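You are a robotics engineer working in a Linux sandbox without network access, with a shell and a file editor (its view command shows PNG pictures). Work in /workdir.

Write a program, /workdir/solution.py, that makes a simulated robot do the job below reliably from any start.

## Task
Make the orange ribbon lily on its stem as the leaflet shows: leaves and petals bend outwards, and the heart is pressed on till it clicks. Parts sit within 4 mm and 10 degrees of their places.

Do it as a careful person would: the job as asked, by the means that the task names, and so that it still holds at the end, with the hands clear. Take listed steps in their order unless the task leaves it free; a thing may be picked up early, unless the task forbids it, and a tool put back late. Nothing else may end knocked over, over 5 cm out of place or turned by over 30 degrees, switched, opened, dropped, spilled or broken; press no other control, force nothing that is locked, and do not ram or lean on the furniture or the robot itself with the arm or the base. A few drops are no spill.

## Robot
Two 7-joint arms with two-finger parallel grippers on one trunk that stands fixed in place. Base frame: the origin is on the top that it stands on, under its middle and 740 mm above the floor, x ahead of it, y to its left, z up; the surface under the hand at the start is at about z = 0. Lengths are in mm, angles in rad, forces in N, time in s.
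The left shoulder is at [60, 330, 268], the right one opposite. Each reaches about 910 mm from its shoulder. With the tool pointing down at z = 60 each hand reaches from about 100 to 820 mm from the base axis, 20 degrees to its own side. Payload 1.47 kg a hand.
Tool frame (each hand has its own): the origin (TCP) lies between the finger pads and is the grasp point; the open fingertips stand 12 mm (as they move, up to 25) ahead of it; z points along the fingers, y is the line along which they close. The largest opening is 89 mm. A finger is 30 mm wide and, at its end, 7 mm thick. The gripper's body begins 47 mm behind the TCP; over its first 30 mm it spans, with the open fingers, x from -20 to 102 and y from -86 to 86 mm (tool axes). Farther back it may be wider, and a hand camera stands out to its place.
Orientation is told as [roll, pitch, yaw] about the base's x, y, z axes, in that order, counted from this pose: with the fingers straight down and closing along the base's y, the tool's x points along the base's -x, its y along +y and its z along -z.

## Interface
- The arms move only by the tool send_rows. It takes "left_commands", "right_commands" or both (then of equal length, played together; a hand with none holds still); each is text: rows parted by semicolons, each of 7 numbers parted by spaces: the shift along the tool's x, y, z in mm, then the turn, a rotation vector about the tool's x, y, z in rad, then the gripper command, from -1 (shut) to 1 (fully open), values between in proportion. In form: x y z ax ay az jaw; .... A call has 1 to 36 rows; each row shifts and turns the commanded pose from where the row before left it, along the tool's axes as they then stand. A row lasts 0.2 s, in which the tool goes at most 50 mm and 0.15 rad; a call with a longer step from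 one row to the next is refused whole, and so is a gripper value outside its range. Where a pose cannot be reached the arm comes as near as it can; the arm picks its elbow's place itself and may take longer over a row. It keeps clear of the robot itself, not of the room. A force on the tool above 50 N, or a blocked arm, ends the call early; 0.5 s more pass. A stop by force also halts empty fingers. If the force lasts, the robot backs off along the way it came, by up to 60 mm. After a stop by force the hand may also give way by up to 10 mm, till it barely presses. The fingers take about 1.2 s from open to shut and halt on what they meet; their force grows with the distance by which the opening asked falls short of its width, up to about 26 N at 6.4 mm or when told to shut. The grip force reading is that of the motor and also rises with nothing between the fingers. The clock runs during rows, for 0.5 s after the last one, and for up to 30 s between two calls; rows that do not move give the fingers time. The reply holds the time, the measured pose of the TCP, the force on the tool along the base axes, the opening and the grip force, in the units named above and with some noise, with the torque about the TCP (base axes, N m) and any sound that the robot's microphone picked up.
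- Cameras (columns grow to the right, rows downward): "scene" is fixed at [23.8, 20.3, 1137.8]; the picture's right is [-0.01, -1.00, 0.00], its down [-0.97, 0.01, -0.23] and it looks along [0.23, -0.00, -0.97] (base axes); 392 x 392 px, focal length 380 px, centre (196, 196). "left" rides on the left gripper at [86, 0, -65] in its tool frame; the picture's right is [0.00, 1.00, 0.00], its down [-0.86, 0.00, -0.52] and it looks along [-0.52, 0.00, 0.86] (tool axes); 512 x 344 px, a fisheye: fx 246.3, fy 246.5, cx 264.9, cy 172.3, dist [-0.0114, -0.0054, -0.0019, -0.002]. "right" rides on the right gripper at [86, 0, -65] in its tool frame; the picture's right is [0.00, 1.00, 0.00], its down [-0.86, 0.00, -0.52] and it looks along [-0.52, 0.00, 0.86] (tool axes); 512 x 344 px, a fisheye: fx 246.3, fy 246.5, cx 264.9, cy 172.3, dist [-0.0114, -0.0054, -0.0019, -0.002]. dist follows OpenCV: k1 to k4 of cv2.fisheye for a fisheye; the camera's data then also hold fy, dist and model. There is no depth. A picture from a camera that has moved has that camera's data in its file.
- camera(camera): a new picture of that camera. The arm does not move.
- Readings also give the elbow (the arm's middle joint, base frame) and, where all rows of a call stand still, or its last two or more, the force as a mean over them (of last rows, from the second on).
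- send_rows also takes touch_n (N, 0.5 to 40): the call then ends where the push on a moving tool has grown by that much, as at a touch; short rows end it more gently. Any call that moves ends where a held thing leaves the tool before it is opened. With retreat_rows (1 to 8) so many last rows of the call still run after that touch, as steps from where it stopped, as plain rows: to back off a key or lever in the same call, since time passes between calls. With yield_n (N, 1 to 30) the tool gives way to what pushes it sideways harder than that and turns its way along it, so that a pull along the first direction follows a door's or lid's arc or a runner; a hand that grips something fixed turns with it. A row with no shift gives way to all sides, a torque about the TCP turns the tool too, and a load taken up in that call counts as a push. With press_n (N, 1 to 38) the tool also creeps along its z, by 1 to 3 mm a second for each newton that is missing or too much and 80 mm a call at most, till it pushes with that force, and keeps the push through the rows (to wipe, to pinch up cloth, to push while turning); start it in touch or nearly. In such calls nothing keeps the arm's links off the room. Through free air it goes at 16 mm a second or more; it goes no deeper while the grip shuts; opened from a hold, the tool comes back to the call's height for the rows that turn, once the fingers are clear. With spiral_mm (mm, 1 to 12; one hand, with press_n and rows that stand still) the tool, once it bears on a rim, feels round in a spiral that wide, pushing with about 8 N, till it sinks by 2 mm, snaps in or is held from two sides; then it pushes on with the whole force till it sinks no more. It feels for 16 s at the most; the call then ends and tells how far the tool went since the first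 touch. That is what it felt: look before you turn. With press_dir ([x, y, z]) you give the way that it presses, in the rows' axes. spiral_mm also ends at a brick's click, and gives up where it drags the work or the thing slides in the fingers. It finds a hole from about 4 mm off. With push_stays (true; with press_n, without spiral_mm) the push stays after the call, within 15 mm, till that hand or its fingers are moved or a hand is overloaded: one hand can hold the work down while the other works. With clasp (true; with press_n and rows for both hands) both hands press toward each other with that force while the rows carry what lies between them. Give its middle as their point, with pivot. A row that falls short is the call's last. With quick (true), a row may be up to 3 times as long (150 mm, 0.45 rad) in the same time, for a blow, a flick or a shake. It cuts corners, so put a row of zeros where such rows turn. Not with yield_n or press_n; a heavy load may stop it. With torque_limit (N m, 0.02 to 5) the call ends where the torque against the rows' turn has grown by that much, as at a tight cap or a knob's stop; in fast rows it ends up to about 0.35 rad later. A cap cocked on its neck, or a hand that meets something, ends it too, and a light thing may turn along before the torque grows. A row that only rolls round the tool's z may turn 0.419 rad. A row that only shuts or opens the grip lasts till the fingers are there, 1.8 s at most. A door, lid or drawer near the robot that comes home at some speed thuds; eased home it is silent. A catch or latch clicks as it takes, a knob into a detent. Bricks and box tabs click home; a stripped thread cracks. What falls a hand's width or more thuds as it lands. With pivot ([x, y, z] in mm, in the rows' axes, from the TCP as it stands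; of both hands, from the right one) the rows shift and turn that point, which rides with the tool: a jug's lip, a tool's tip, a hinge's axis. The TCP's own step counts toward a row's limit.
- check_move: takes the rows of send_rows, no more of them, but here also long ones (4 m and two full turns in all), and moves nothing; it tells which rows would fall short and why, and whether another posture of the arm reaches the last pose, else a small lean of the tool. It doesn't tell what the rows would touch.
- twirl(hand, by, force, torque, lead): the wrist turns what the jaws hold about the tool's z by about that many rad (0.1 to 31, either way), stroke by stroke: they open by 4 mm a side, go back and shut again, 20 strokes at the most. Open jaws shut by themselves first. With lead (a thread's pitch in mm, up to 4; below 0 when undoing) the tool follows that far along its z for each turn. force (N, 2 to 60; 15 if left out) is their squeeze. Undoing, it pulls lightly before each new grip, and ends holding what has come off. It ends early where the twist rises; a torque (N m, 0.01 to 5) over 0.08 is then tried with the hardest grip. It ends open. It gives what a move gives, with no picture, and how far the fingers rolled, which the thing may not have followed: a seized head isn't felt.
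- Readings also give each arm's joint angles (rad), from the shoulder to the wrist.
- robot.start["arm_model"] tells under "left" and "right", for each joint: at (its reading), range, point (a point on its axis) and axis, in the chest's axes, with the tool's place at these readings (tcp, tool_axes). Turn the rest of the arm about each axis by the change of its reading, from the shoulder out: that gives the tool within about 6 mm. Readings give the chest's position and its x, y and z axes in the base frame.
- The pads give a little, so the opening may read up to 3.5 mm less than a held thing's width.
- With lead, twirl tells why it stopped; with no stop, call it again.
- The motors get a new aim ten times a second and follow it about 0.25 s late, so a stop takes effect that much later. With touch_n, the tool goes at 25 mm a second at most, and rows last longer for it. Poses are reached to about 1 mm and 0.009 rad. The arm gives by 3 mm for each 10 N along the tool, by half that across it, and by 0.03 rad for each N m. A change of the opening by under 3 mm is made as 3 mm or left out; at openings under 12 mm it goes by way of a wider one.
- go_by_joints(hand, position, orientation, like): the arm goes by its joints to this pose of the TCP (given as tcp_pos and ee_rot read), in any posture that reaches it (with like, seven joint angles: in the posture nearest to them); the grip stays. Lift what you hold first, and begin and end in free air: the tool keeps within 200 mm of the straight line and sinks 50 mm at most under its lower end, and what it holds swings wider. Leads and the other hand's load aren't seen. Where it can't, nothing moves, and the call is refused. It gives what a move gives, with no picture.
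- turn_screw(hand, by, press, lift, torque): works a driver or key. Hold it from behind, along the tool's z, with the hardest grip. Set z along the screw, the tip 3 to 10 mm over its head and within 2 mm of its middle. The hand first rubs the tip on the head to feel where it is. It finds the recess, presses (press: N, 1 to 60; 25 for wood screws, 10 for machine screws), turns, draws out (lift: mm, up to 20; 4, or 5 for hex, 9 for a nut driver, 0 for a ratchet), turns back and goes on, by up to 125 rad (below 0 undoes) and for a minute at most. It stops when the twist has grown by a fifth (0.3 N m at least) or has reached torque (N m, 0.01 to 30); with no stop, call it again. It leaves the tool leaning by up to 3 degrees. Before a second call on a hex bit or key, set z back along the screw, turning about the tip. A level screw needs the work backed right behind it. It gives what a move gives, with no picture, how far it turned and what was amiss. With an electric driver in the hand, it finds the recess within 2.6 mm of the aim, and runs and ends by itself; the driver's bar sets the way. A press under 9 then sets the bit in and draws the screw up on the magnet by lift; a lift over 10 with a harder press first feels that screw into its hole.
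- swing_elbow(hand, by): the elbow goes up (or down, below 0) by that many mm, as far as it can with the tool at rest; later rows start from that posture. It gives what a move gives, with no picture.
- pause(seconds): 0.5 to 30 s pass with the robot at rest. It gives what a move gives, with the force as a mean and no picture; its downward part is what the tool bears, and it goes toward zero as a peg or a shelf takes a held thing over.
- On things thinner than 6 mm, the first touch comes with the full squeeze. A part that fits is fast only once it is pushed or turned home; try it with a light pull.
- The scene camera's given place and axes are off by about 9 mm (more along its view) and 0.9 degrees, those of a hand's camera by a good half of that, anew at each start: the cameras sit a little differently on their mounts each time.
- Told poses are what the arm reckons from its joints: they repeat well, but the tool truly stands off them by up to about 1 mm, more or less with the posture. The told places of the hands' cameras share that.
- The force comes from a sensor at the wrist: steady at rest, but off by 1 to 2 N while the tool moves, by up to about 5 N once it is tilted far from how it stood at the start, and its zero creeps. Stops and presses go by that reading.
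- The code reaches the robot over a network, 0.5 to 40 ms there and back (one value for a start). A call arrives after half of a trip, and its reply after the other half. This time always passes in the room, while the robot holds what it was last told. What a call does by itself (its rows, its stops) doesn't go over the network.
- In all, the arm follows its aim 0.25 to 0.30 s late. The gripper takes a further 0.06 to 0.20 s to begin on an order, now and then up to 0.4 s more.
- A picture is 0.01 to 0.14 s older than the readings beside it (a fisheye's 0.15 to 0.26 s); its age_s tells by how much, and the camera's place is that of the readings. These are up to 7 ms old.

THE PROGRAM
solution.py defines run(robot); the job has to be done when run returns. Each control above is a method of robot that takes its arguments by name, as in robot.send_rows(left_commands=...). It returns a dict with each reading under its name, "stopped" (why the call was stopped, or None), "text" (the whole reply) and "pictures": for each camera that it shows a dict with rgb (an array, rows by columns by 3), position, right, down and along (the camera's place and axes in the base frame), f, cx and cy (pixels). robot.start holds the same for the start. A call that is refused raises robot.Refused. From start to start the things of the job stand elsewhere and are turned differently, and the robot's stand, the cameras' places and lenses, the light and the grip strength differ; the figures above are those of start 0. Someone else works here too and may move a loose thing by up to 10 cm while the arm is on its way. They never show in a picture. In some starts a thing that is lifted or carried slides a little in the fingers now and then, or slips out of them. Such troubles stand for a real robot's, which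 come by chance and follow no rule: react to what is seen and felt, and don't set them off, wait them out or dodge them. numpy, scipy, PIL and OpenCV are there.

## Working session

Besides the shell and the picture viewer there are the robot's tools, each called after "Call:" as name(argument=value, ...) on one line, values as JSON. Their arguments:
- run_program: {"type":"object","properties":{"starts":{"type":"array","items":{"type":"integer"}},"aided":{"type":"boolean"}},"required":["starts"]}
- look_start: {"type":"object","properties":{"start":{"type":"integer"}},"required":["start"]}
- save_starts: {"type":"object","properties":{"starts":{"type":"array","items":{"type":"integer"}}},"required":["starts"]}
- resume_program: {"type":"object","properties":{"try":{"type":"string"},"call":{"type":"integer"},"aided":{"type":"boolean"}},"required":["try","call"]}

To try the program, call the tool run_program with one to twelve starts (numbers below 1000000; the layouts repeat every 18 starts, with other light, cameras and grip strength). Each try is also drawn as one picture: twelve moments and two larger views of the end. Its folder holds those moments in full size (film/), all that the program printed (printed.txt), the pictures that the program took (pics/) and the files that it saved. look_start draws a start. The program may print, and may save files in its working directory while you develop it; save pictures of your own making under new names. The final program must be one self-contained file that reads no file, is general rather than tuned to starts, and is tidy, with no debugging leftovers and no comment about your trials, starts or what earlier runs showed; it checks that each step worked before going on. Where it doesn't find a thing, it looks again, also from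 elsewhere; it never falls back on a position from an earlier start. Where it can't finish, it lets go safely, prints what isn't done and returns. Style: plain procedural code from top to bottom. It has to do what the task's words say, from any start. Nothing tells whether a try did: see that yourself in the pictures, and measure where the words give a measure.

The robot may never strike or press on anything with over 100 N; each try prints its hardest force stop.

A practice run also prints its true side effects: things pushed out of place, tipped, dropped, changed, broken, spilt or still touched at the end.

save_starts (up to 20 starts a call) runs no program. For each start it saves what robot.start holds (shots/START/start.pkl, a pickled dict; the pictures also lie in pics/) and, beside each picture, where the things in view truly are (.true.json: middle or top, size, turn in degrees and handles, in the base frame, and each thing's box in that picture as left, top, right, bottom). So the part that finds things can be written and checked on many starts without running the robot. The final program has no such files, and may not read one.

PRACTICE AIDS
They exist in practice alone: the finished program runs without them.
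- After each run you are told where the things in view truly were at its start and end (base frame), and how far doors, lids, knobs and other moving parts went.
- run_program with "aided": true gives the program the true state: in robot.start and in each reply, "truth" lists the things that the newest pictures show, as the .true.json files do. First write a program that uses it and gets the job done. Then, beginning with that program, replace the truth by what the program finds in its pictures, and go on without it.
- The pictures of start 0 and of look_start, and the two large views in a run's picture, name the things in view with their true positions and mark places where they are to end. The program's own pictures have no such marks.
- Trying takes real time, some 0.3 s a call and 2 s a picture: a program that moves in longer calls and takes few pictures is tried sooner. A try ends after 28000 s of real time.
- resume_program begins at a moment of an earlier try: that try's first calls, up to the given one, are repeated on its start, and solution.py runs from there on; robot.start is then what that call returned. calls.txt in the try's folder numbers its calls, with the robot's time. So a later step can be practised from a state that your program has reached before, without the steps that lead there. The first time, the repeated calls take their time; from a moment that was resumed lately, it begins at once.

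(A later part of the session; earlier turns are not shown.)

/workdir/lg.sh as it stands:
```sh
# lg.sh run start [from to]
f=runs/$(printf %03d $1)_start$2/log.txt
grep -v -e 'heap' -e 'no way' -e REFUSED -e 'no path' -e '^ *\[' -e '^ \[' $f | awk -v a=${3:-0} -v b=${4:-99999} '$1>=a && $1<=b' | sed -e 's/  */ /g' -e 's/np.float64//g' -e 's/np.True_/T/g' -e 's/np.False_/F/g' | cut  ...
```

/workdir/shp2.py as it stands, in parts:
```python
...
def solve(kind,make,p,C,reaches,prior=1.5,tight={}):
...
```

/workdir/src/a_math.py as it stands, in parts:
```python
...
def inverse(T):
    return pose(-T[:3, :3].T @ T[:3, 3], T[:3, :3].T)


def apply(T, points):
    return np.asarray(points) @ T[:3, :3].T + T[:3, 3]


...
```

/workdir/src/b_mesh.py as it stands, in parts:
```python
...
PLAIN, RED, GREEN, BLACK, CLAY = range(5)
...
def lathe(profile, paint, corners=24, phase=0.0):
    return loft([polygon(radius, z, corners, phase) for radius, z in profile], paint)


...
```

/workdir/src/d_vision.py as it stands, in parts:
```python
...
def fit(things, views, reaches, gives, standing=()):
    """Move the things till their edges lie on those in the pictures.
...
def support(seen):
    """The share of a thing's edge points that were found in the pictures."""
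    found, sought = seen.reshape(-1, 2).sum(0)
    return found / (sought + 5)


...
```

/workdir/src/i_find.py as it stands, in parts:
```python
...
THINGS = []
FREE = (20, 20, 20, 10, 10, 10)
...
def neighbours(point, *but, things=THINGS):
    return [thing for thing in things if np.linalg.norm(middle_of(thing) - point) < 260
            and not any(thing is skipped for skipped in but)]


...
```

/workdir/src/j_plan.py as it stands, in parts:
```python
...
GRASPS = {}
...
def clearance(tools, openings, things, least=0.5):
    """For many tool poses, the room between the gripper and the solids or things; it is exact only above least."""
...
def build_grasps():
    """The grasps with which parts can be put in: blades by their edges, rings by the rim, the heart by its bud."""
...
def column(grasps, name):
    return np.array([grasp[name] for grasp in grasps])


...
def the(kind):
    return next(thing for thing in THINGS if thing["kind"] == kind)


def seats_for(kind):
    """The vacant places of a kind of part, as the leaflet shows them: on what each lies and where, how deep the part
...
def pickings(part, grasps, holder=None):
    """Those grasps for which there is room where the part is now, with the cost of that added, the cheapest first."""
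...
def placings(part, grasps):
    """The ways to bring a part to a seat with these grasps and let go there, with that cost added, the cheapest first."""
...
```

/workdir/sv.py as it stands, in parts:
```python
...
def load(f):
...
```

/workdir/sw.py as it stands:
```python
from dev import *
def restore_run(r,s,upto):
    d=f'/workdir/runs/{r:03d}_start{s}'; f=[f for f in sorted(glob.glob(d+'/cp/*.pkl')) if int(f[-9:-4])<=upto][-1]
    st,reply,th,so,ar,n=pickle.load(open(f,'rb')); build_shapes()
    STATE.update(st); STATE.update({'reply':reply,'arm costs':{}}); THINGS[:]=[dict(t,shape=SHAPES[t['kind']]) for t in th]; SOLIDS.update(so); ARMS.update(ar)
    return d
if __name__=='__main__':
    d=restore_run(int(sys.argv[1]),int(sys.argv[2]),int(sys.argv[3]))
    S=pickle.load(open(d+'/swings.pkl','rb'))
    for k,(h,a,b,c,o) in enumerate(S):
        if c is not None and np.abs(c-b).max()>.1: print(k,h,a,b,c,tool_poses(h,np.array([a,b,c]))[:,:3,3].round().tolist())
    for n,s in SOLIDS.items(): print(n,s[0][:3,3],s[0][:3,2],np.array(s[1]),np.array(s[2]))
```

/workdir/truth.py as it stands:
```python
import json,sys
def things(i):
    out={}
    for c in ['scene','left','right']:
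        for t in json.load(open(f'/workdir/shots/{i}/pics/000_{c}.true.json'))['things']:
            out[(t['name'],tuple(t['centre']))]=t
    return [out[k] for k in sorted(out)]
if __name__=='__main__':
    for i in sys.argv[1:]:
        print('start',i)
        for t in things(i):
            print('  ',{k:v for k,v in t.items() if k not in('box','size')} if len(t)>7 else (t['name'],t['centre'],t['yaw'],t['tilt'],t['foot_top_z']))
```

View /workdir/v/a.png

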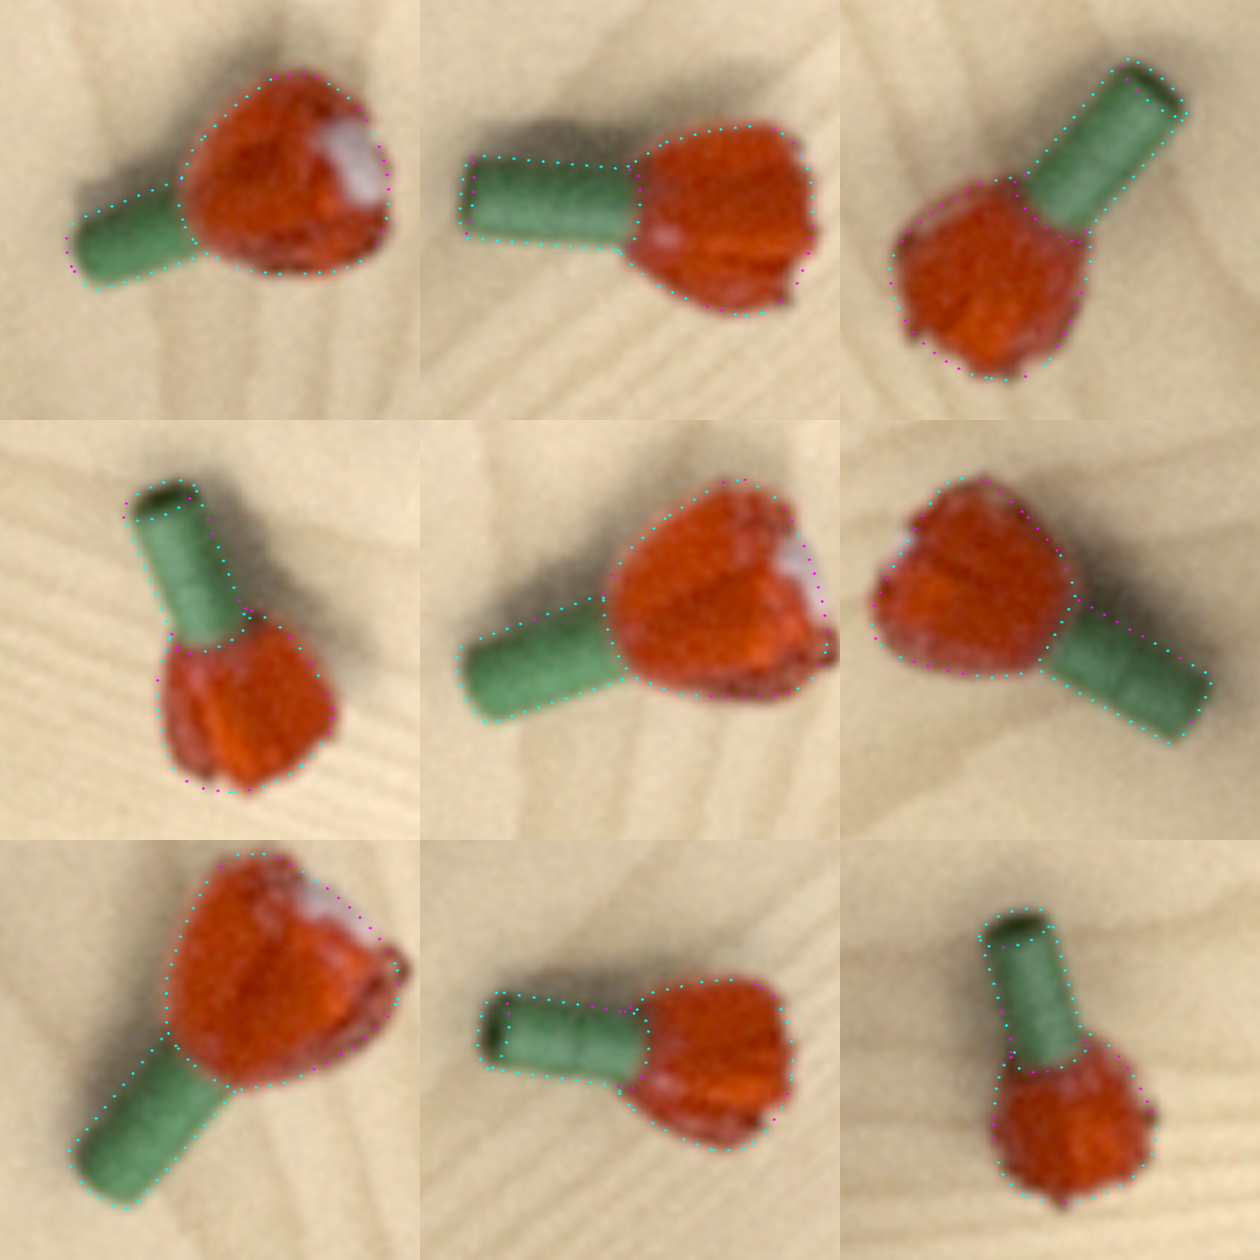

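```bash
cd /workdir; export OMP_NUM_THREADS=1 OPENBLAS_NUM_THREADS=1; python - <<'E'
from truth import things
for i in range(18):
    for t in things(i):
        if t['name'][:4] not in ('long','shor','larg','smal','wide','upri','flow'): print(i,t)
E
cat t2.py; ls runs/014_start8 runs/014_start8/cp
```

```text
from dev import *
i=int(sys.argv[1]); V=world(i); c=np.array(eval(sys.argv[2]))
p=min(THINGS,key=lambda t:np.linalg.norm(middle_of(t)[:2]-c))
print(p['kind'],p['T'],apply(p['T'],p['shape']['V']).min(0))
pr=pickings(p,GRASPS[p['kind']]); mk=makeshift_grasps(p); pm=pickings(p,mk)
print(len(pr),len(mk),len(pm),[round(g['cost']) for g in pr[:5]],[round(g['cost']) for g in pm[:5]])
tools=p['T']@column(mk,'tool'); r=clearance(tools,column(mk,'opening'),neighbours(middle_of(p),p),-5); print(np.sort(r)[::-1][:10])
for n in SOLIDS: print(n,solid_distance(middle_of(p),[n]).round(),end='; ')
vs=best_views(V,middle_of(p),4); sheet([draw(v,[p],70,2.5) for v in vs],'v/a.png',4)
runs/014_start8:
calls.txt
cp
film
film.png
log.txt
pics
printed.txt
shots
solution.py
swings.pkl

runs/014_start8/cp:
00076.pkl
00163.pkl
00278.pkl
00288.pkl
00396.pkl
00499.pkl
00593.pkl
00662.pkl
00733.pkl
00754.pkl
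00772.pkl
00792.pkl
```

```bash
cd /workdir; export OMP_NUM_THREADS=1 OPENBLAS_NUM_THREADS=1; cat truth.py; python - <<'E'
from truth import things
for t in things(8): print(t)
E
ls shots/8 shots/8/pics; python -c "
import json;d=json.load(open('shots/8/pics/000_scene.true.json'));print(str(d)[:1500])"
```

```text
import json,sys
def things(i):
    out={}
    for c in ['scene','left','right']:
        for t in json.load(open(f'/workdir/shots/{i}/pics/000_{c}.true.json'))['things']:
            out[(t['name'],tuple(t['centre']))]=t
    return [out[k] for k in sorted(out)]
if __name__=='__main__':
    for i in sys.argv[1:]:
        print('start',i)
        for t in things(i):
            print('  ',{k:v for k,v in t.items() if k not in('box','size')} if len(t)>7 else (t['name'],t['centre'],t['yaw'],t['tilt'],t['foot_top_z']))
{'name': 'flower pot', 'centre': [322.0, 122.0, 86.0], 'size': [122.0, 122.0, 171.0], 'yaw': 87.0, 'tilt': 0, 'foot_top_z': [0.0, 171.0], 'box': [343, -48, 508, 92]}
{'name': 'large petal ring', 'centre': [472.0, 147.0, 7.0], 'size': [46.0, 46.0, 13.0], 'yaw': 4.0, 'tilt': 0, 'foot_top_z': [0.0, 13.0], 'box': [384, 99, 417, 134]}
{'name': 'long satin leaf', 'centre': [250.0, 12.0, 2.0], 'size': [64.0, 27.0, 78.0], 'yaw': -67.0, 'tilt': 70, 'foot_top_z': [-36.0, 41.0], 'box': [280, -64, 353, -29]}
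{'name': 'long satin leaf', 'centre': [409.0, -154.0, 41.0], 'size': [64.0, 27.0, 78.0], 'yaw': -1.0, 'tilt': 4, 'foot_top_z': [0.0, 82.0], 'box': [160, 43, 189, 109]}
{'name': 'short satin leaf', 'centre': [397.0, -212.0, 25.0], 'size': [46.0, 22.0, 45.0], 'yaw': -1.0, 'tilt': 3, 'foot_top_z': [2.0, 49.0], 'box': [126, 49, 147, 89]}
{'name': 'short satin leaf', 'centre': [426.0, -391.0, 3.0], 'size': [46.0, 22.0, 45.0], 'yaw': 89.0, 'tilt': 67, 'foot_top_z': [-25.0, 30.0], 'box': [52, 84, 81, 116]}
{'name': 'small petal ring', 'centre': [222.0, 195.0, 14.0], 'size': [29.0, 29.0, 13.0], 'yaw': -3.0, 'tilt': 90, 'foot_top_z': [-6.0, 35.0], 'box': [419, -50, 457, -15]}
{'name': 'upright satin petal', 'centre': [303.0, -210.0, 38.0], 'size': [26.0, 25.0, 69.0], 'yaw': -1.0, 'tilt': 3, 'foot_top_z': [3.0, 73.0], 'box': [117, -13, 146, 7]}
{'name': 'upright satin petal', 'centre': [304.0, -152.0, 38.0], 'size': [26.0, 25.0, 69.0], 'yaw': -1.0, 'tilt': 3, 'foot_top_z': [3.0, 73.0], 'box': [161, -21, 188, -4]}
{'name': 'upright satin petal', 'centre': [498.0, -40.0, 2.0], 'size': [26.0, 25.0, 69.0], 'yaw': 41.0, 'tilt': 76, 'foot_top_z': [-23.0, 28.0], 'box': [250, 117, 302, 136]}
{'name': 'wide satin petal', 'centre': [193.0, 348.0, 1.0], 'size': [56.0, 31.0, 54.0], 'yaw': 102.0, 'tilt': 44, 'foot_top_z': [-38.0, 40.0], 'box': [476, -22, 488, -9]}
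{'name': 'wide satin petal', 'centre': [227.0, 495.0, 1.0], 'size': [56.0, 31.0, 54.0], 'yaw': 111.0, 'tilt': 44, 'foot_top_z': [-38.0, 40.0]}
{'name': 'wide satin petal', 'centre': [321.0, 553.0, 1.0], 'size': [56.0, 31.0, 54.0], 'yaw': 67.0, 'tilt': 44, 'foot_top_z': [-38.0, 40.0]}
{'name': 'wide satin petal', 'centre': [331.0, 326.0, 30.0], 'size': [56.0, 31.0, 54.0], 'yaw': -2.0, 'tilt': 3, 'foot_top_z': [1.0, 58.0], 'box': [489, 36, 513, 80]}
{'name': 'wide satin petal', 'centre': [391.0, -1.0, 1.0], 'size': [56.0, 31.0, 54.0], 'yaw': -116.0, 'tilt': 44, 'foot_top_z': [-38.0, 40.0], 'box': [279, 35, 333, 67]}
{'name': 'wide satin petal', 'centre': [505.0, 447.0, 3.0], 'size': [56.0, 31.0, 54.0], 'yaw': 81.0, 'tilt': 62, 'foot_top_z': [-35.0, 40.0], 'box': [488, 132, 510, 155]}
shots/8:
pics
start.pkl

shots/8/pics:
000_left.json
000_left.png
000_left.true.json
000_right.json
000_right.png
000_right.true.json
000_scene.json
000_scene.png
000_scene.true.json
{'time_s': 0.0, 'things': [{'name': 'flower pot', 'centre': [322.0, 122.0, 86.0], 'size': [122.0, 122.0, 171.0], 'yaw': 87.0, 'tilt': 0, 'foot_top_z': [0.0, 171.0], 'box': [174, 163, 201, 194]}, {'name': 'long satin leaf', 'centre': [250.0, 12.0, 2.0], 'size': [64.0, 27.0, 78.0], 'yaw': -67.0, 'tilt': 70, 'foot_top_z': [-36.0, 41.0], 'box': [200, 195, 218, 207]}, {'name': 'long satin leaf', 'centre': [409.0, -154.0, 41.0], 'size': [64.0, 27.0, 78.0], 'yaw': -1.0, 'tilt': 4, 'foot_top_z': [0.0, 82.0], 'box': [246, 162, 253, 182]}, {'name': 'short satin leaf', 'centre': [397.0, -212.0, 25.0], 'size': [46.0, 22.0, 45.0], 'yaw': -1.0, 'tilt': 3, 'foot_top_z': [2.0, 49.0], 'box': [259, 172, 264, 183]}, {'name': 'short satin leaf', 'centre': [426.0, -391.0, 3.0], 'size': [46.0, 22.0, 45.0], 'yaw': 89.0, 'tilt': 67, 'foot_top_z':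 [-25.0, 30.0]}, {'name': 'large petal ring', 'centre': [472.0, 147.0, 7.0], 'size': [46.0, 46.0, 13.0], 'yaw': 4.0, 'tilt': 0, 'foot_top_z': [0.0, 13.0], 'box': [184, 153, 193, 162]}, {'name': 'wide satin petal', 'centre': [227.0, 495.0, 1.0], 'size': [56.0, 31.0, 54.0], 'yaw': 111.0, 'tilt': 44, 'foot_top_z': [-38.0, 40.0]}, {'name': 'wide satin petal', 'centre': [331.0, 326.0, 30.0], 'size': [56.0, 31.0, 54.0], 'yaw': -2.0, 'tilt': 3, 'foot_top_z': [1.0, 58.0], 'box': [142, 166, 148, 181]}, {'name': 'wide satin petal', 'centre': [193.0, 348.0, 1.0], 'size': [56.0, 31.0, 54.0], 'yaw': 102.0, 'tilt': 44, 'foot_top_z': [-38.0, 40.0], 'box': [127, 197, 143, 2
```

```bash
cd /workdir; export OMP_NUM_THREADS=1 OPENBLAS_NUM_THREADS=1; cat > t9.py <<'E'
from sw import *
restore_run(14,8,733); build_grasps()
p=the('heart'); print(p['T'], [ (t['kind'],t['T'][:3,3].round(1)) for t in THINGS if t['home']])
G=GRASPS['heart']; print(len(G)); pr=pickings(p,G); print('pickings',len(pr)); pl=placings(p,G); print('placings',len(pl))
seat=seats_for('heart'); print(len(seat))
for s in seat[:6]:
    tools=s['T']@column(G,'tool'); ok=tools[:,2,2]<.1
    r=clearance(tools[ok],column(G,'opening')[ok]-3,neighbours(s['T'][:3,3],p),-5); k=np.argsort(-r)[:4]; print(r[k],[ (tools[ok][j][:3,2], (tools[ok][j][:3,3]-s['T'][:3,3])) for j in k[:2]])
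for t in THINGS:
    if t['home'] and t['kind']=='upright petal':
        P=apply(inverse(the('pot')['T'])@t['T'],t['shape']['points']); 
        for z in range(165,225,10):
            m=abs(P[:,2]-z)<1.2
            if m.any(): print(z, np.hypot(*P[m,:2].T).min().round(1),np.hypot(*P[m,:2].T).max().round(1),end=' | ')
        print()
E
python t9.py
```

```text
[[   0.15   -0.61   -0.78  365.4 ]
 [   0.12    0.79   -0.6  -376.52]
 [   0.98    0.      0.19    4.87]
 [   0.      0.      0.      1.  ]] [('pot', array([323.1, 122.2,  -0.2])), ('upright petal', array([329. , 114.6, 151.1])), ('upright petal', array([315.7, 130.2, 151.4])), ('upright petal', array([315.7, 116. , 152. ])), ('upright petal', array([330.4, 129.3, 151.1])), ('small ring', array([322.9, 122.3, 148. ])), ('large ring', array([323.2, 121.8, 134.7]))]
360
pickings 61
placings 0
24
[1.28 1.28 1.28 1.28] [(array([-0.05, -0.74, -0.67]), array([ 0.56,  8.88, 57.85])), (array([-0.05, -0.74, -0.67]), array([ 0.56,  8.88, 57.85]))]
[1.32 1.32 0.92 0.92] [(array([ 0.11, -0.58, -0.81]), array([-0.81,  3.88, 59.2 ])), (array([ 0.11, -0.58, -0.81]), array([-0.81,  3.88, 59.2 ]))]
[1.19 1.19 1.19 1.19] [(array([ 0.26, -0.53, -0.81]), array([-1.8 ,  3.55, 59.2 ])), (array([ 0.26, -0.53, -0.81]), array([-1.8 ,  3.55, 59.2 ]))]
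[1.19 1.19 1.08 1.08] [(array([ 0.27, -0.31, -0.91]), array([ 0.71, -0.88, 59.5 ])), (array([ 0.27, -0.31, -0.91]), array([ 0.71, -0.88, 59.5 ]))]
[0.89 0.89 0.84 0.84] [(array([-0.49,  0.33, -0.81]), array([ 3.28, -2.25, 59.2 ])), (array([-0.49,  0.33, -0.81]), array([ 3.28, -2.25, 59.2 ]))]
[0.81 0.81 0.71 0.71] [(array([ 0.56, -0.19, -0.81]), array([-3.81,  1.25, 59.2 ])), (array([ 0.56, -0.19, -0.81]), array([-3.81,  1.25, 59.2 ]))]
165 8.2 12.1 | 175 11.9 13.3 | 185 16.0 18.1 | 195 20.5 22.4 | 205 25.0 27.1 | 215 31.9 33.3 | 
165 13.3 13.3 | 175 12.8 13.8 | 185 16.9 18.6 | 195 21.4 22.6 | 205 25.9 27.9 | 215 31.8 33.9 | 
165 12.3 12.3 | 175 12.0 13.0 | 185 16.3 17.6 | 195 21.0 22.3 | 205 25.9 28.1 | 215 32.1 34.2 | 
165 9.4 12.8 | 175 12.4 13.9 | 185 16.5 18.6 | 195 20.7 23.0 | 205 25.1 27.7 | 215 31.2 33.8 | 
```

```bash
cd /workdir; ls runs/014_start8/film; ls v | head -50; ls pics | head
```

```text
00_0s.png
01_41s.png
02_80s.png
03_174s.png
04_242s.png
05_337s.png
06_464s.png
07_643s.png
08_835s.png
09_1034s.png
10_1208s.png
11_1339s.png
a.png
all0.png
all1.png
b.png
c.png
s0_left.png
s0_right.png
s0_scene.png
s1.png
```

```bash
cd /workdir; export OMP_NUM_THREADS=1 OPENBLAS_NUM_THREADS=1; cat > shp3.py <<'E'
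from shp2 import *
def p_heart(): return dict(rt=4.9,z0=20.0,r0=5.6,r1=8.6,r2=10.7,r3=11.9,r4=11.4,z4=38.,r5=9.3,z5=40.)
def heart(p,kind): return [lathe([(p['rt'],0),(p['rt'],p['z0']+.6)],GREEN,16), lathe([(p['r0'],p['z0']),(p['r1'],24),(p['r2'],29.5),(p['r3'],35),(p['r4'],p['z4']),(p['r5'],p['z5'])],RED,16)]
C=[]
for f in sorted(glob.glob('runs/01[4-9]_start*/shots/*.pkl')):
    th=pickle.load(open(f,'rb'))[1]
    if th[0]['kind']!='heart': continue
    views,things,standing,_=load(f); standing+=things[1:]
    for v in views: v['slack']=max(v['slack'],.6)
    s=fit([things[0]],views,(5,3,3,2,2,1.5),[FREE],standing); print(f,round(support(s),2),s[0].ravel(),things[0]['T'][:3,3],np.degrees(np.arcsin(things[0]['T'][2,2])).round(1))
    C.append((things[0],views,standing,f))
p=solve('heart',heart,p_heart(),C,(4,4,4,3,3,3,3,3,2.5,2.5,2,2))
print([ (t['T'][2,3].round(1),np.degrees(np.arcsin(t['T'][2,2])).round(1)) for t,*_ in C])
E
python shp3.py
```

```text
runs/014_start5/shots/00658_refit.pkl 0.68 [ 71. 110.  96. 134.  78. 112.] [ 220.12 -119.64    5.16] 9.9
runs/014_start5/shots/00751_refit.pkl 0.68 [ 72. 111.  94. 133.  79. 112.] [ 219.98 -119.74    4.9 ] 9.6
runs/014_start5/shots/00843_refit.pkl 0.56 [ 60. 112.  59. 132.  83. 112.] [ 219.68 -120.01    4.97] 9.9
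runs/014_start8/shots/00746_refit.pkl 0.78 [ 98. 112. 103. 130.  96. 134.] [ 365.11 -376.37    5.31] 11.7
runs/014_start8/shots/00764_refit.pkl 0.76 [107. 124.  96. 125.  78. 117.] [ 364.52 -374.76    4.9 ] 11.1
runs/014_start8/shots/00783_refit.pkl 0.8 [104. 129. 103. 121.  89. 114.] [ 364.79 -375.29    5.05] 9.9
0.677 0.759 0.799 0.809 0.822 0.819 0.82 0.816 0.821 0.818 0.82 0.814 
heart 6 rt=5.04 z0=18.96 r0=5.61 r1=9.11 r2=11.36 r3=12.36 r4=11.36 z4=38.03 r5=9.33 z5=40.18
[(np.float64(5.1), np.float64(10.1)), (np.float64(5.2), np.float64(9.9)), (np.float64(5.1), np.float64(10.0)), (np.float64(4.8), np.float64(10.8)), (np.float64(4.6), np.float64(10.7)), (np.float64(4.2), np.float64(10.3))]
```

```bash
cd /workdir; sh lg.sh 14 0 0 99999 190 | grep -v -e above -e 'at grasp' | tail -32; grep -n -i 'no way\|no path' runs/014_start0/log.txt | cut -c1-150| tail -5
```

```text
 850 1131 still there flower 0.83 [ 847. 1015.] [-0.03 -0.06 0.14]
 862 1146 measure 0.19 0.73 [216. 166. 404. 914. 940. 968.] part [-0.02 -0.34 -0.26] 2.5 seat [-0.89 -0.71 -0.28] 0.3
 862 1157 refit large ring 0.79 [6.42 1.1 ] [292.21 78.99 181.74]
 862 1158 measure 0.73 0.74 [223. 182. 426. 898. 926. 936.] part [-0.17 -0.18 -0.05] 0.4 seat [0.39 0.38 0.59] 0.4
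 907 1189 feel 0 0 0 42 0.0 0.1 39.4 0.3 0.1 0.1|0.0 -0.0 0.1 -0.4 0.8 2.9
 911 1191 measure 0.79 0.74 [ 233. 333. 853. 1015.] part [ 0.07 0.01 -0.44] 0.5 seat [-0.15 0.08 0.34] 0.1
 911 1191 sits (T, T) [ 0.12 -0.2 -0.78] [ 0.19 0.13 -0.41]
 911 1191 PART small ring [127.13 0.35 6.65] 0
 929 1211 refit small ring 0.84 [0.83 0.51] [126.57 0.69 7.09]
 929 1215 plan ('left', True, (4.2), (29.0), array([ 0. , 0.01, -1. ]))
 936 1220 still there small ring 0.67 [169. 248.] [-0.38 -0.23 -0.58]
 942 1223 gripped [-0.19 -0.39 -0.27] 28.4 29.0 25.4
 943 1225 holding left 28.4 1.9
 948 1231 still there flower 0.83 [ 918. 1103.] [-1.26 -0.58 -0.32]
 959 1244 measure 0.74 0.74 [132. 97. 257. 821. 680. 646.] part [-0.46 -0.19 0.53] 1.3 seat [ 0.04 0.46 -0.54] 0.0
 989 1266 feel 0 0 0 29 -0.0 0.1 25.0 0.2 0.0 -0.1|0.1 -0.1 -0.2 0.4 0.2 2.4|0.2 0.0 -0.3 -0.0 -1.2 5.1
 993 1269 measure 0.57 0.7 [143. 244. 655. 603.] part [-0.21 -0.1 -1.02] 0.6 seat [-0.14 -0.09 -0.02] 0.0
 993 1269 sits (F, T) [-0.15 0.07 0.02] [0. 0.01 0.03]
 1006 1280 measure 0.62 0.79 [175. 153. 190. 756. 857. 557.] part [-0.09 -0.86 -0.5 ] 1.0 seat [-0.04 -0.98 0.11] 0.0
 1006 1280 sits (T, T) [-0.08 -0.11 -0.61] [-0.4 0.26 0.88]
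 1006 1280 PART wide petal [140.67 474.63 2.15] 0
 1019 1298 refit wide petal 0.91 [0.73 0.26] [140.45 475.14 1.72]
 1019 1304 plan ('left', True, (5.0), (30.5), array([-0.07, -0.02, -1. ]))
 1025 1309 still there wide petal 0.91 [175. 188.] [ 0.14 -0.83 0.27]
 1031 1313 STOPPED send_rows stopped in row 1 (left hand): the held thing left the tool; the commanded pose is now the measured one
 1031 1313 gripped [ 0.3 -1.56 2.52] 7.3 30.5 25.8
 1032 1315 holding left 6.4 2.7
 1039 1322 still there flower 0.79 [271. 339.] [1.04 1.51 0.2 ]
 1051 1338 measure 0.1 0.67 [119. 161. 177. 169. 164. 415.] part [1.77 3.35 1.15] 3.9 seat [0.97 0.92 0.21] 0.3
 1051 1341 refit wide petal 0.81 [18.49 72.9 ] [249.38 56.07 191.68]
 1051 1341 measure 0.77 0.68 [129. 112. 249. 154. 165. 415.] part [-0.26 -0.28 0.01] 0.1 seat [-0.01 -0.09 0.07] 0.2
 1052 1345 Traceback (most recent call last):
121:  541   822    no way right put_in [238.21  66.77 222.68] [ 0.  0. -1.]
123:  541   822    no way right put_in [238.21  66.77 222.68] [ 0.  0. -1.]
125:  541   823    no way right put_in [238.21  66.77 222.68] [ 0.  0. -1.]
161:  692  1009    REFUSED go_by_joints it found no way there; nothing moved
206: 1033  1316    REFUSED go_by_joints it found no way there; nothing moved
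```

```bash
cd /workdir; tail -3 runs/014_start0/calls.txt | cut -c1-400; grep -A12 Traceback runs/014_start0/log.txt | cut -c1-150 | tail -8; for f in runs/01[34]_start*/log.txt; do awk -v f=$f '/PART/{k=$4" "$5; s=($0~/slot/)?"slot":""} /gripped/{n=NF; d=$(n-2)-$(n-1); if (d>2||d<-2) print f,$1,k,s,$(n-2),$(n-1); t++} END{print f, t}' $f; done
```

```text
1050 1629.5 s camera
1051 1629.5 s camera
1052 1637.7 s send_rows
    work()
    ~~~~^^
  File "solution.py", line 2216, in work
    install(part)
    ~~~~~~~^^^^^^
  File "solution.py", line 2157, in install
    if put_in(hand, placing["seat"]):
       ~~~~~~^^^^^^^^^^^^^^^^^^^^^^^
runs/013_start0/log.txt 1144 wide petal  5.9 17.9
runs/013_start0/log.txt 16
runs/013_start1/log.txt 15
runs/013_start2/log.txt 495 short leaf  4.5 11.7
runs/013_start2/log.txt 13
runs/013_start3/log.txt 10
runs/013_start6/log.txt 15
runs/013_start7/log.txt 1390 wide petal  4.1 8.9
runs/013_start7/log.txt 21
runs/014_start0/log.txt 1031 wide petal  7.3 30.5
runs/014_start0/log.txt 12
runs/014_start1/log.txt 1325 upright petal  2.3 4.6
runs/014_start1/log.txt 23
runs/014_start14/log.txt 7
runs/014_start2/log.txt 19
runs/014_start4/log.txt 7
runs/014_start5/log.txt 8
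runs/014_start8/log.txt 424 upright petal  4.3 14.4
runs/014_start8/log.txt 526 upright petal  6.5 8.8
runs/014_start8/log.txt 10
runs/014_start9/log.txt 99 long leaf  6.8 3.4
runs/014_start9/log.txt 8
```

```bash
cd /workdir; for s in 1 2 9 4 14; do echo "== $s"; sh lg.sh 14 $s 0 99999 130 | grep -e PART -e STOCK -e SLIP -e STOPPED -e 'plan None' -e 'no room' -e follow -e 'laid' -e 'take over' -e sliding -e 'sits (F' -e 'sits (T, F' -e 'None' | sed -e 's/ the commanded.*//' | cut -c1-110; done
```

```text
== 1
 76 236 PART long leaf [ 293.93 -158.84 3.03] 0
 106 305 holding right 4.0 None
 124 335 take over 4.0 ((3.1), (25.3), array([-0.08, -0.77, -0.64]))
 173 386 follow ((0.7), array([-44.61, -30.14, 1.17]), (0.31608538943805653))
 217 422 PART long leaf [ 427.53 -271.67 40.93] slot 0
 247 449 STOPPED go_by_joints stopped (right hand): the held thing left the tool;
 247 449 SLIPPED OUT long leaf [ 525.12 -345.92 192.54]
 253 453 PART long leaf [ 525.12 -345.92 15. ] 2
 277 497 holding right 7.1 None
 294 537 take over 7.1 ((10.8), (24.9), array([ 0.08, -0.96, -0.27]))
 318 565 laid down [186.38 539.68 21.3 ]
 320 566 PART long leaf [186.38 539.68 21.3 ] 7
 345 603 holding left 7.1 None
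 363 634 take over 7.1 ((7.2), (23.6), array([ 0.23, 0.54, -0.81]))
 423 689 PART short leaf [ 382.43 -531.88 4.14] 0
 452 730 holding right 4.0 None
 468 771 take over 4.0 ((7.2), (20.2), array([ 0.08, -0.85, -0.51]))
 521 823 PART short leaf [ 417.25 -329.69 24.91] slot 0
 589 884 PART large ring [348.43 138.33 20.84] 0
 689 975 PART small ring [258.13 332.62 21.55] 0
 764 1040 sits (F, T) [ 0.04 -0.23 0.26] [-0. 0. 0.]
 777 1051 PART wide petal [110.95 138.04 1.58] 0
 846 1124 PART wide petal [169.06 41.8 1.76] 0
 912 1197 PART wide petal [293.57 419.6 1.88] 0
 978 1262 PART wide petal [420.15 131.8 9.1 ] 0
 1040 1321 PART wide petal [562.18 270.04 1.94] 0
 1114 1424 PART wide petal [347.71 240.35 29.5 ] slot 0
 1182 1501 PART upright petal [ 541.08 -421.2 2.94] 0
 1208 1539 holding right 6.3 None
 1222 1569 take over 6.3 ((4.1), (24.5), array([ 0.16, -0.9 , -0.4 ]))
 1277 1624 sits (F, T) [ 0.27 -0.34 -0.11] [-0.36 -0.25 0.45]
 1292 1636 sits (F, T) [ 0.2 -0.31 -0.1 ] [ 0.22 -0.02 0.44]
 1292 1636 PART upright petal [ 200.9 -342.98 10.12] 0
 1326 1684 holding right 2.3 None
 1347 1725 take over 2.3 ((3.2), (24.5), array([-0.18, -0.74, -0.65]))
 1400 1793 PART upright petal [ 322.37 -271.6 37.54] slot 0
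 1465 1852 sits (F, T) [ 0.12 -0.32 -0.52] [-0.05 0.11 0.22]
 1477 1861 sits (F, T) [-0.08 0.54 0.1 ] [-0.11 -0.28 0.5 ]
== 2
 76 247 PART long leaf [ 183.27 -163.83 3.3 ] 0
 101 315 holding right 4.5 None
 116 349 take over 3.8 ((5.5), (25.3), array([-0.09, -0.78, -0.62]))
 178 408 PART long leaf [ 400.47 -102.73 40.84] slot 0
 252 479 PART short leaf [ 388.1 -335.29 3.31] 0
 277 533 holding right 3.8 None
 293 569 take over 3.8 ((6.2), (20.2), array([-0.05, -0.71, -0.7 ]))
 354 624 PART short leaf [ 392.78 -161.1 25. ] slot 0
 422 703 PART large ring [340.48 541.61 6.59] 0
 518 811 PART small ring [233.82 381.75 20.81] 0
 619 910 sits (F, T) [-0.18 0.09 0.07] [-0. 0.02 -0.01]
 632 923 PART wide petal [119.83 477. 1.84] 0
 698 988 PART wide petal [227.87 217.08 1.93] 0
 766 1046 PART wide petal [466.61 342.35 8.69] 0
 837 1105 PART wide petal [454.75 187.66 1.86] 0
 866 1154 holding left 7.0 None
 882 1184 take over 7.0 ((4.7), (27.3), array([-0.1 , 0.62, -0.78]))
 940 1232 PART wide petal [597.16 353. 2.1 ] 0
 969 1261 holding left 7.0 None
 984 1286 take over 7.0 ((5.2), (27.3), array([-0.31, 0.59, -0.75]))
 1038 1339 PART wide petal [348.57 389.84 29.3 ] slot 0
 1107 1395 PART upright petal [ 465.18 -173.55 8.2 ] 0
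 1134 1437 holding right 3.8 None
 1158 1477 take over 3.8 ((24.8), (24.5), array([-0.97, -0.08, -0.24]))
 1227 1566 sits (F, T) [ 0.21 0.37 -0.64] [-0.15 0.28 0.63]
 1241 1577 sits (F, T) [-1.23 -0.29 -1.39] [0.21 0.21 0.31]
 1241 1577 PART upright petal [464.12 -54.99 10.97] 0
 1254 1601 plan None
 1254 1602 PART upright petal [ 295.68 -107.69 37.55] slot 0
 1266 1624 STOCK
 1346 1697 PART upright petal [459.05 -54.22 3.23] 0
 1369 1737 STOPPED send_rows stopped in row 5 (right hand): the held thing left the tool;
 1369 1737 SLIPPED OUT upright petal [455.05 -57.03 49.47]
== 9
 76 240 PART long leaf [ 507.74 -203.12 3.83] 0
 100 295 STOPPED send_rows stopped in row 6 (right hand): the held thing left the tool;
 100 295 SLIPPED OUT long leaf [ 509.15 -202.69 37.73]
 100 295 PART long leaf [ 426.26 -120.52 40.5 ] slot 0
 169 373 PART long leaf [ 509.15 -202.69 15. ] 1
 192 407 holding right 6.1 None
 212 440 take over 5.5 ((7.3), (23.9), array([ 0.79, -0.59, -0.18]))
 273 504 PART short leaf [ 176.02 -172.5 3.6 ] 0
 302 557 holding right 4.0 None
 317 603 take over 4.0 ((8.2), (20.2), array([ 0.2 , -0.76, -0.61]))
 376 665 PART short leaf [ 415.65 -178.6 24.51] slot 0
 441 734 PART large ring [465.35 527.45 12.28] 0
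 454 771 STOCK
 531 867 PART large ring [527.31 567.14 6.93] 0
 617 948 PART small ring [193.97 307.37 7.21] 0
 634 973 PART small ring [194.37 307.31 6.66] 1
== 4
 78 245 PART large ring [342.44 628.75 12.29] 0
 255 418 STOPPED send_rows stopped in row 3 (left hand): the force on the tool changed by as much as was asked
 359 538 laid down [179.83 200.47 10.2 ]
 361 540 PART large ring [179.83 200.47 10.2 ] 6
 544 777 PART small ring [215.17 349.21 7.02] 0
 629 862 PART upright petal [ 289.07 -145.74 13.17] 0
 657 919 holding right 6.1 None
 674 953 take over 6.1 ((1.8), (24.5), array([ 0.18, -0.37, -0.91]))
 733 1001 PART upright petal [323.14 -78.52 37.55] slot 0
 800 1058 sits (T, F) [0. 0. 0.] [0. 0. 0.]
 815 1071 PART upright petal [322.83 -20.61 37.48] slot 0
 883 1133 STOCK
 963 1215 PART upright petal [479.81 561.33 10.89] 0
 975 1237 STOCK
== 14
 76 231 PART large ring [447.82 177.57 20.92] 0
 170 358 PART small ring [251.28 435.51 6.91] 0
 199 393 holding left 28.7 None
 215 426 take over 28.7 ((6.1), (29.0), array([-0.67, 0.74, -0.02]))
 282 486 PART upright petal [ 89.6 -203.12 4.48] 0
 297 544 PART upright petal [ 496.35 -136.65 14.28] 0
 327 617 holding right 2.4 None
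 344 662 take over 2.4 ((2.9), (24.5), array([ 0.12, -0.8 , -0.58]))
 400 732 sits (T, F) [ 0. -0. 0.] [0. 0. 0.]
 413 747 PART upright petal [ 322.18 -221.14 37.51] slot 0
 474 820 sits (T, F) [0. 0. 0.] [0. 0. 0.]
 487 831 PART upright petal [ 322.17 -279.15 37.49] slot 0
 550 892 PART upright petal [ 88.15 -203.27 2.87] 1
 566 916 PART upright petal [ 88.07 -203.3 2.65] 2
 577 936 PART upright petal [ 88.43 -203.29 2.77] 3
 590 955 PART upright petal [ 88.08 -203.4 2.75] 4
```

```bash
cd /workdir; c() { sed -e 's/  */ /g' -e 's/np.float64//g' -e 's/np.True_/T/g' -e 's/np.False_/F/g' | cut -c1-${1:-170}; }; w() { awk -v a=$3 -v b=$4 '$1>=a && $1<=b' runs/$(printf %03d $1)_start$2/log.txt | grep -v heap | c $5; }; echo B; w 14 1 294 320; echo D; w 14 9 617 700;  echo F; w 14 14 282 297; w 14 14 550 566; echo E; w 14 4 78 545 140 | grep -v -e above -e 'at grasp' -e 'still there' | head -60
```

```text
B
 294 533 refit long leaf 0.82 [3.15 0.39] [ 422.32 -135.25 176.52]
 294 537 take over 7.1 ((10.8), (24.9), array([ 0.08, -0.96, -0.27]))
 300 544 still there long leaf 0.86 [170. 192.] [-1.02 -0.51 0.33]
 305 547 at grasp [ 0.34 -0.28 0.22] [-0.02 0.11 -0.02] 30.9 31.0
 306 549 gripped [0.19 0.1 0.47] 25.2 24.9 27.7
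 308 550 holding left 25.2 6.4
 313 556 no way left put_in [ 251.37 -114.67 216.83] [ 0. 0. -1.]
 313 556 holding left 25.2 12.1
 313 556 no way left put_in [ 251.37 -114.67 216.83] [ 0. 0. -1.]
 313 556 holding left 25.2 6.8
 313 556 no way left put_in [ 251.37 -114.67 216.83] [ 0. 0. -1.]
 313 556 holding left 25.2 7.6
 313 556 no way left put_in [ 251.37 -114.67 216.83] [ 0. 0. -1.]
 318 565 laid down [186.38 539.68 21.3 ]
 320 566 PART long leaf [186.38 539.68 21.3 ] 7
D
 617 948 measure 0.66 0.78 [227. 357. 781. 706.] part [-0.14 0.23 -1.23] 0.5 seat [-0.15 0.37 -0.31] 0.1
 617 948 sits (T, T) [-0.06 -0.13 -0.92] [-0.14 0.32 0.33]
 617 948 PART small ring [193.97 307.37 7.21] 0
 634 970 refit small ring 0.85 [0.58 2.81] [194.37 307.31 6.68]
 634 970 above 0.02
 634 973 plan ('left', True, (5.4), (29.0), array([-0.19, -0.03, -0.98]))
 634 973 no way left grip [196.65 307.35 75.95] [-0.19 -0.03 -0.98]
 634 973 PART small ring [194.37 307.31 6.66] 1
 646 986 refit small ring 0.81 [0.46 1.04] [194.52 307.33 6.22]
 646 986 above -0.42
 646 988 plan ('left', True, (6.7), (29.0), array([-0.21, -0.02, -0.98]))
 646 988 no way left grip [197.62 307.06 75.89] [-0.21 -0.02 -0.98]
F
 282 486 measure 0.61 0.78 [ 167. 241. 822. 1051.] part [-0.11 -0.42 -0.64] 0.7 seat [-0.27 -0.16 -0.3 ] 0.0
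 282 486 sits (T, T) [-0.06 -0.3 -0.34] [-0.35 -0.23 -0.55]
 282 486 PART upright petal [ 89.6 -203.12 4.48] 0
 297 525 refit upright petal 0.86 [0.95 3.39] [ 88.15 -203.27 2.87]
 297 525 above 0.0
 297 544 plan ('left', False, (15.1), (6.2), array([-0.3 , -0.16, -0.94]))
 297 544 no way left grip [ 118.08 -220.6 71.61] [-0.3 -0.16 -0.94]
 297 544 PART upright petal [ 496.35 -136.65 14.28] 0
 550 892 measure 0.64 0.54 [ 88. 85. 138. 111.] part [-0.19 0.22 0.62] 2.6 seat [-0.34 0.04 0.62] 0.5
 550 892 sits (T, T) [-0.03 0.24 0. ] [-0.42 3.03 0.67]
 550 892 PART upright petal [ 88.15 -203.27 2.87] 1
 566 912 refit upright petal 0.85 [0.2 0.66] [ 88.07 -203.3 2.86]
 566 912 above 0.21
 566 916 plan ('left', False, (19.6), (6.2), array([-0.3 , -0.16, -0.94]))
 566 916 no way left grip [ 118.07 -220.64 71.53] [-0.3 -0.16 -0.94]
 566 916 PART upright petal [ 88.07 -203.3 2.65] 2
E
 78 245 PART large ring [342.44 628.75 12.29] 0
 90 288 refit large ring 0.79 [ 1.2 60.29] [342.39 628.15 13.26]
 90 297 plan ('left', True, (3.0), (46.0), array([ 0.09, 0.1 , -0.99]))
 101 307 gripped [-0.24 -0.11 0.21] 45.5 46.0 24.7
 102 309 holding left 45.5 2.0
 118 328 measure 0.19 0.69 [ 179. 155. 380. 1021. 1023. 1155.] part [ 0.32 0.11 -0.25] 7.5 seat [ 0.46 0.28 -0.41] 0.1
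 118 333 refit large ring 0.79 [ 5.76 60.85] [335.61 202.87 181.46]
 118 333 measure 0.77 0.69 [ 188. 164. 392. 1011. 1007. 1135.] part [-0. 0.02 0.01] 0.1 seat [-0.15 -0.36 -0.73] 0.0
 139 349 feel 0 0 0 16 -0.1 -0.0 38.2 -0.8 -0.1 -1.0|-0.0 0.2 38.0 -1.0 -0.4 -0.8|-0.2 -0.1 36.8 -1.2 0.1 0.3|-0.5 -0.1 36.3 -1.1 -0.1 0.8|-
 157 359 feel 0.7 0 0 12 0.8 -0.2 29.6 -3.8 7.0 1.3|0.4 0.5 29.3 -3.4 5.5 1.5|-0.3 1.7 29.4 -2.7 4.1 1.2|-1.2 2.2 29.4 -1.5 3.4 0.9|-1.1 2.6
 169 367 feel -0.7 0 0 9 -0.5 0.0 25.0 -4.4 6.8 1.5|-1.6 1.3 25.2 -4.4 6.7 1.7|-2.1 2.1 24.9 -4.1 6.8 1.6|-2.5 2.3 25.1 -1.2 4.4 1.5|-2.6 2.
 178 372 feel 0 0.7 0 7 -0.0 0.6 24.8 -4.3 7.0 1.7|-1.1 2.2 25.0 -4.3 6.8 1.6|-1.4 2.6 25.2 -3.7 5.7 2.0|-1.8 3.4 25.5 -2.5 3.7 2.0|-2.3 4.0
 194 381 feel 0 -0.7 0 12 0.1 -0.7 26.6 -4.3 6.7 1.5|-0.2 0.2 26.7 -4.4 6.8 1.7|-0.8 1.2 26.7 -4.3 6.9 1.8|-2.0 2.3 27.2 -3.2 5.5 0.6|-2.3 2
 203 386 feel 0.8 0.8 2 5 0.8 0.7 25.1 -4.5 7.0 1.6|0.3 2.0 25.1 -4.3 6.9 1.6|-1.0 3.4 25.3 -4.5 5.9 1.7|-1.4 3.5 25.4 -4.2 4.4 1.6|-1.9 4.2
 216 393 feel -0.8 -0.8 2 8 -0.7 -0.9 25.5 -4.4 6.8 1.6|-1.3 0.4 25.6 -4.3 6.7 1.4|-2.2 1.7 25.7 -4.2 6.9 1.5|-2.6 2.2 25.4 -4.1 6.8 1.6|-3.
 236 406 feel 0.8 -0.8 -2 13 0.7 -0.6 25.7 -6.0 9.6 1.4|0.7 -0.5 25.7 -4.7 7.8 1.9|-0.6 -0.3 25.7 -4.2 6.8 1.7|-1.1 1.1 26.0 -4.3 6.8 1.6|-1
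 253 416 feel -0.8 0.8 -2 13 -0.7 0.7 26.6 -4.2 6.8 1.6|-1.0 1.7 26.8 -4.1 6.7 1.6|-1.6 3.0 26.6 -4.2 6.6 1.6|-2.8 3.4 26.6 -2.7 4.9 1.7|-3.
 255 418 STOPPED send_rows stopped in row 3 (left hand): the force on the tool changed by as much as was asked (hand on the other arm); the 
 256 419 holding left 45.5 1.9
 262 425 REFUSED go_by_joints it found no way there; nothing moved
 262 425 REFUSED go_by_joints it found no way there; nothing moved
 279 440 measure 0.74 0.31 [ 159. 143. 384. 984. 820. 1106.] part [ 0.89 0.11 -0.21] 0.9 seat [-1. 0.04 0.68] 0.2
 281 443 holding left 45.5 2.2
 284 446 REFUSED go_by_joints it found no way there; nothing moved
 285 448 REFUSED go_by_joints it found no way there; nothing moved
 302 464 measure 0.77 0.34 [ 193. 165. 386. 1022. 1018. 1129.] part [ 0.39 -0. -0.1 ] 0.7 seat [-1.66 0.27 -1.31] 0.2
 304 468 holding left 45.5 2.6
 322 493 measure 0.77 0.34 [ 193. 165. 383. 1024. 1012. 1139.] part [ 0.35 -0.19 -0.07] 0.7 seat [-1.45 0.51 -1.38] 0.2
 324 496 holding left 45.5 3.6
 329 502 REFUSED go_by_joints it found no way there; nothing moved
 329 502 REFUSED go_by_joints it found no way there; nothing moved
 346 523 measure 0.76 0.28 [ 202. 195. 384. 979. 1027. 1115.] part [0.67 0.1 0.04] 1.0 seat [-0.86 -0.62 0.19] 0.1
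 351 532 REFUSED go_by_joints it found no way there; nothing moved
 352 533 REFUSED go_by_joints it found no way there; nothing moved
 359 538 laid down [179.83 200.47 10.2 ]
 361 540 PART large ring [179.83 200.47 10.2 ] 6
 371 565 refit large ring 0.85 [4.2 6. ] [180.58 200.33 6.18]
 371 577 plan ('left', True, (7.8), (46.0), array([ 0. , -0.01, -1. ]))
 384 588 gripped [0.1 0.15 0.56] 45.5 46.0 24.2
 385 589 holding left 45.5 3.0
 386 592 REFUSED go_by_joints it found no way there; nothing moved
 408 618 measure 0.75 0.34 [202. 161. 406. 961. 734. 998.] part [ 0.19 0.2 -0.99] 0.5 seat [-0.83 -1.69 -1.31] 0.0
 410 621 holding left 45.5 5.7
 431 649 measure 0.75 0.37 [202. 161. 404. 960. 746. 997.] part [-0.27 0.12 -1. ] 0.5 seat [-0.73 -1.71 -1.37] 0.1
 433 653 holding left 45.5 1.3
 448 673 measure 0.72 0.32 [ 158. 198. 402. 962. 918. 1026.] part [ 0.39 -0.41 -1.18] 1.0 seat [-1.15 -0.32 0.51] 0.0
 450 676 holding left 45.5 1.3
 469 700 measure 0.7 0.36 [ 188. 202. 406. 962. 965. 1012.] part [ 0.07 -0.53 -1.39] 0.7 seat [-1.47 -0.18 -1.29] 0.2
 471 703 holding left 45.5 3.1
 492 730 measure 0.2 0.7 [ 198. 115. 404. 968. 753. 1000.] part [ 0.08 -0.26 -0.51] 2.9 seat [-1.25 -1.86 0.65] 0.1
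 492 743 refit large ring 0.82 [6.73 0.8 ] [334.88 202.14 179.66]
 492 743 measure 0.81 0.7 [206. 134. 399. 954. 732. 961.] part [-0.03 0.03 -0.05] 0.1 seat [-0.4 -0.12 -0.49] 0.0
 540 774 feel 0 0 0 42 0.3 0.3 38.7 -0.0 -0.2 -0.2|0.1 -0.2 10.8 -0.6 -0.4 0.8|0.2 -0.3 9.8 -3.2 -0.3 1.0|-0.4 -0.3 9.8 1.3 -0.1 -0.1|-0.2 -
 544 777 measure 0.8 0.63 [228. 345. 657. 800.] part [-0.01 0.35 -0.14] 0.4 seat [-0.14 0.52 0.39] 0.0
 544 777 sits (T, T) [-0.01 -0.21 -0.53] [-0.2 -0.18 0.34]
 544 777 PART small ring [215.17 349.21 7.02] 0
```

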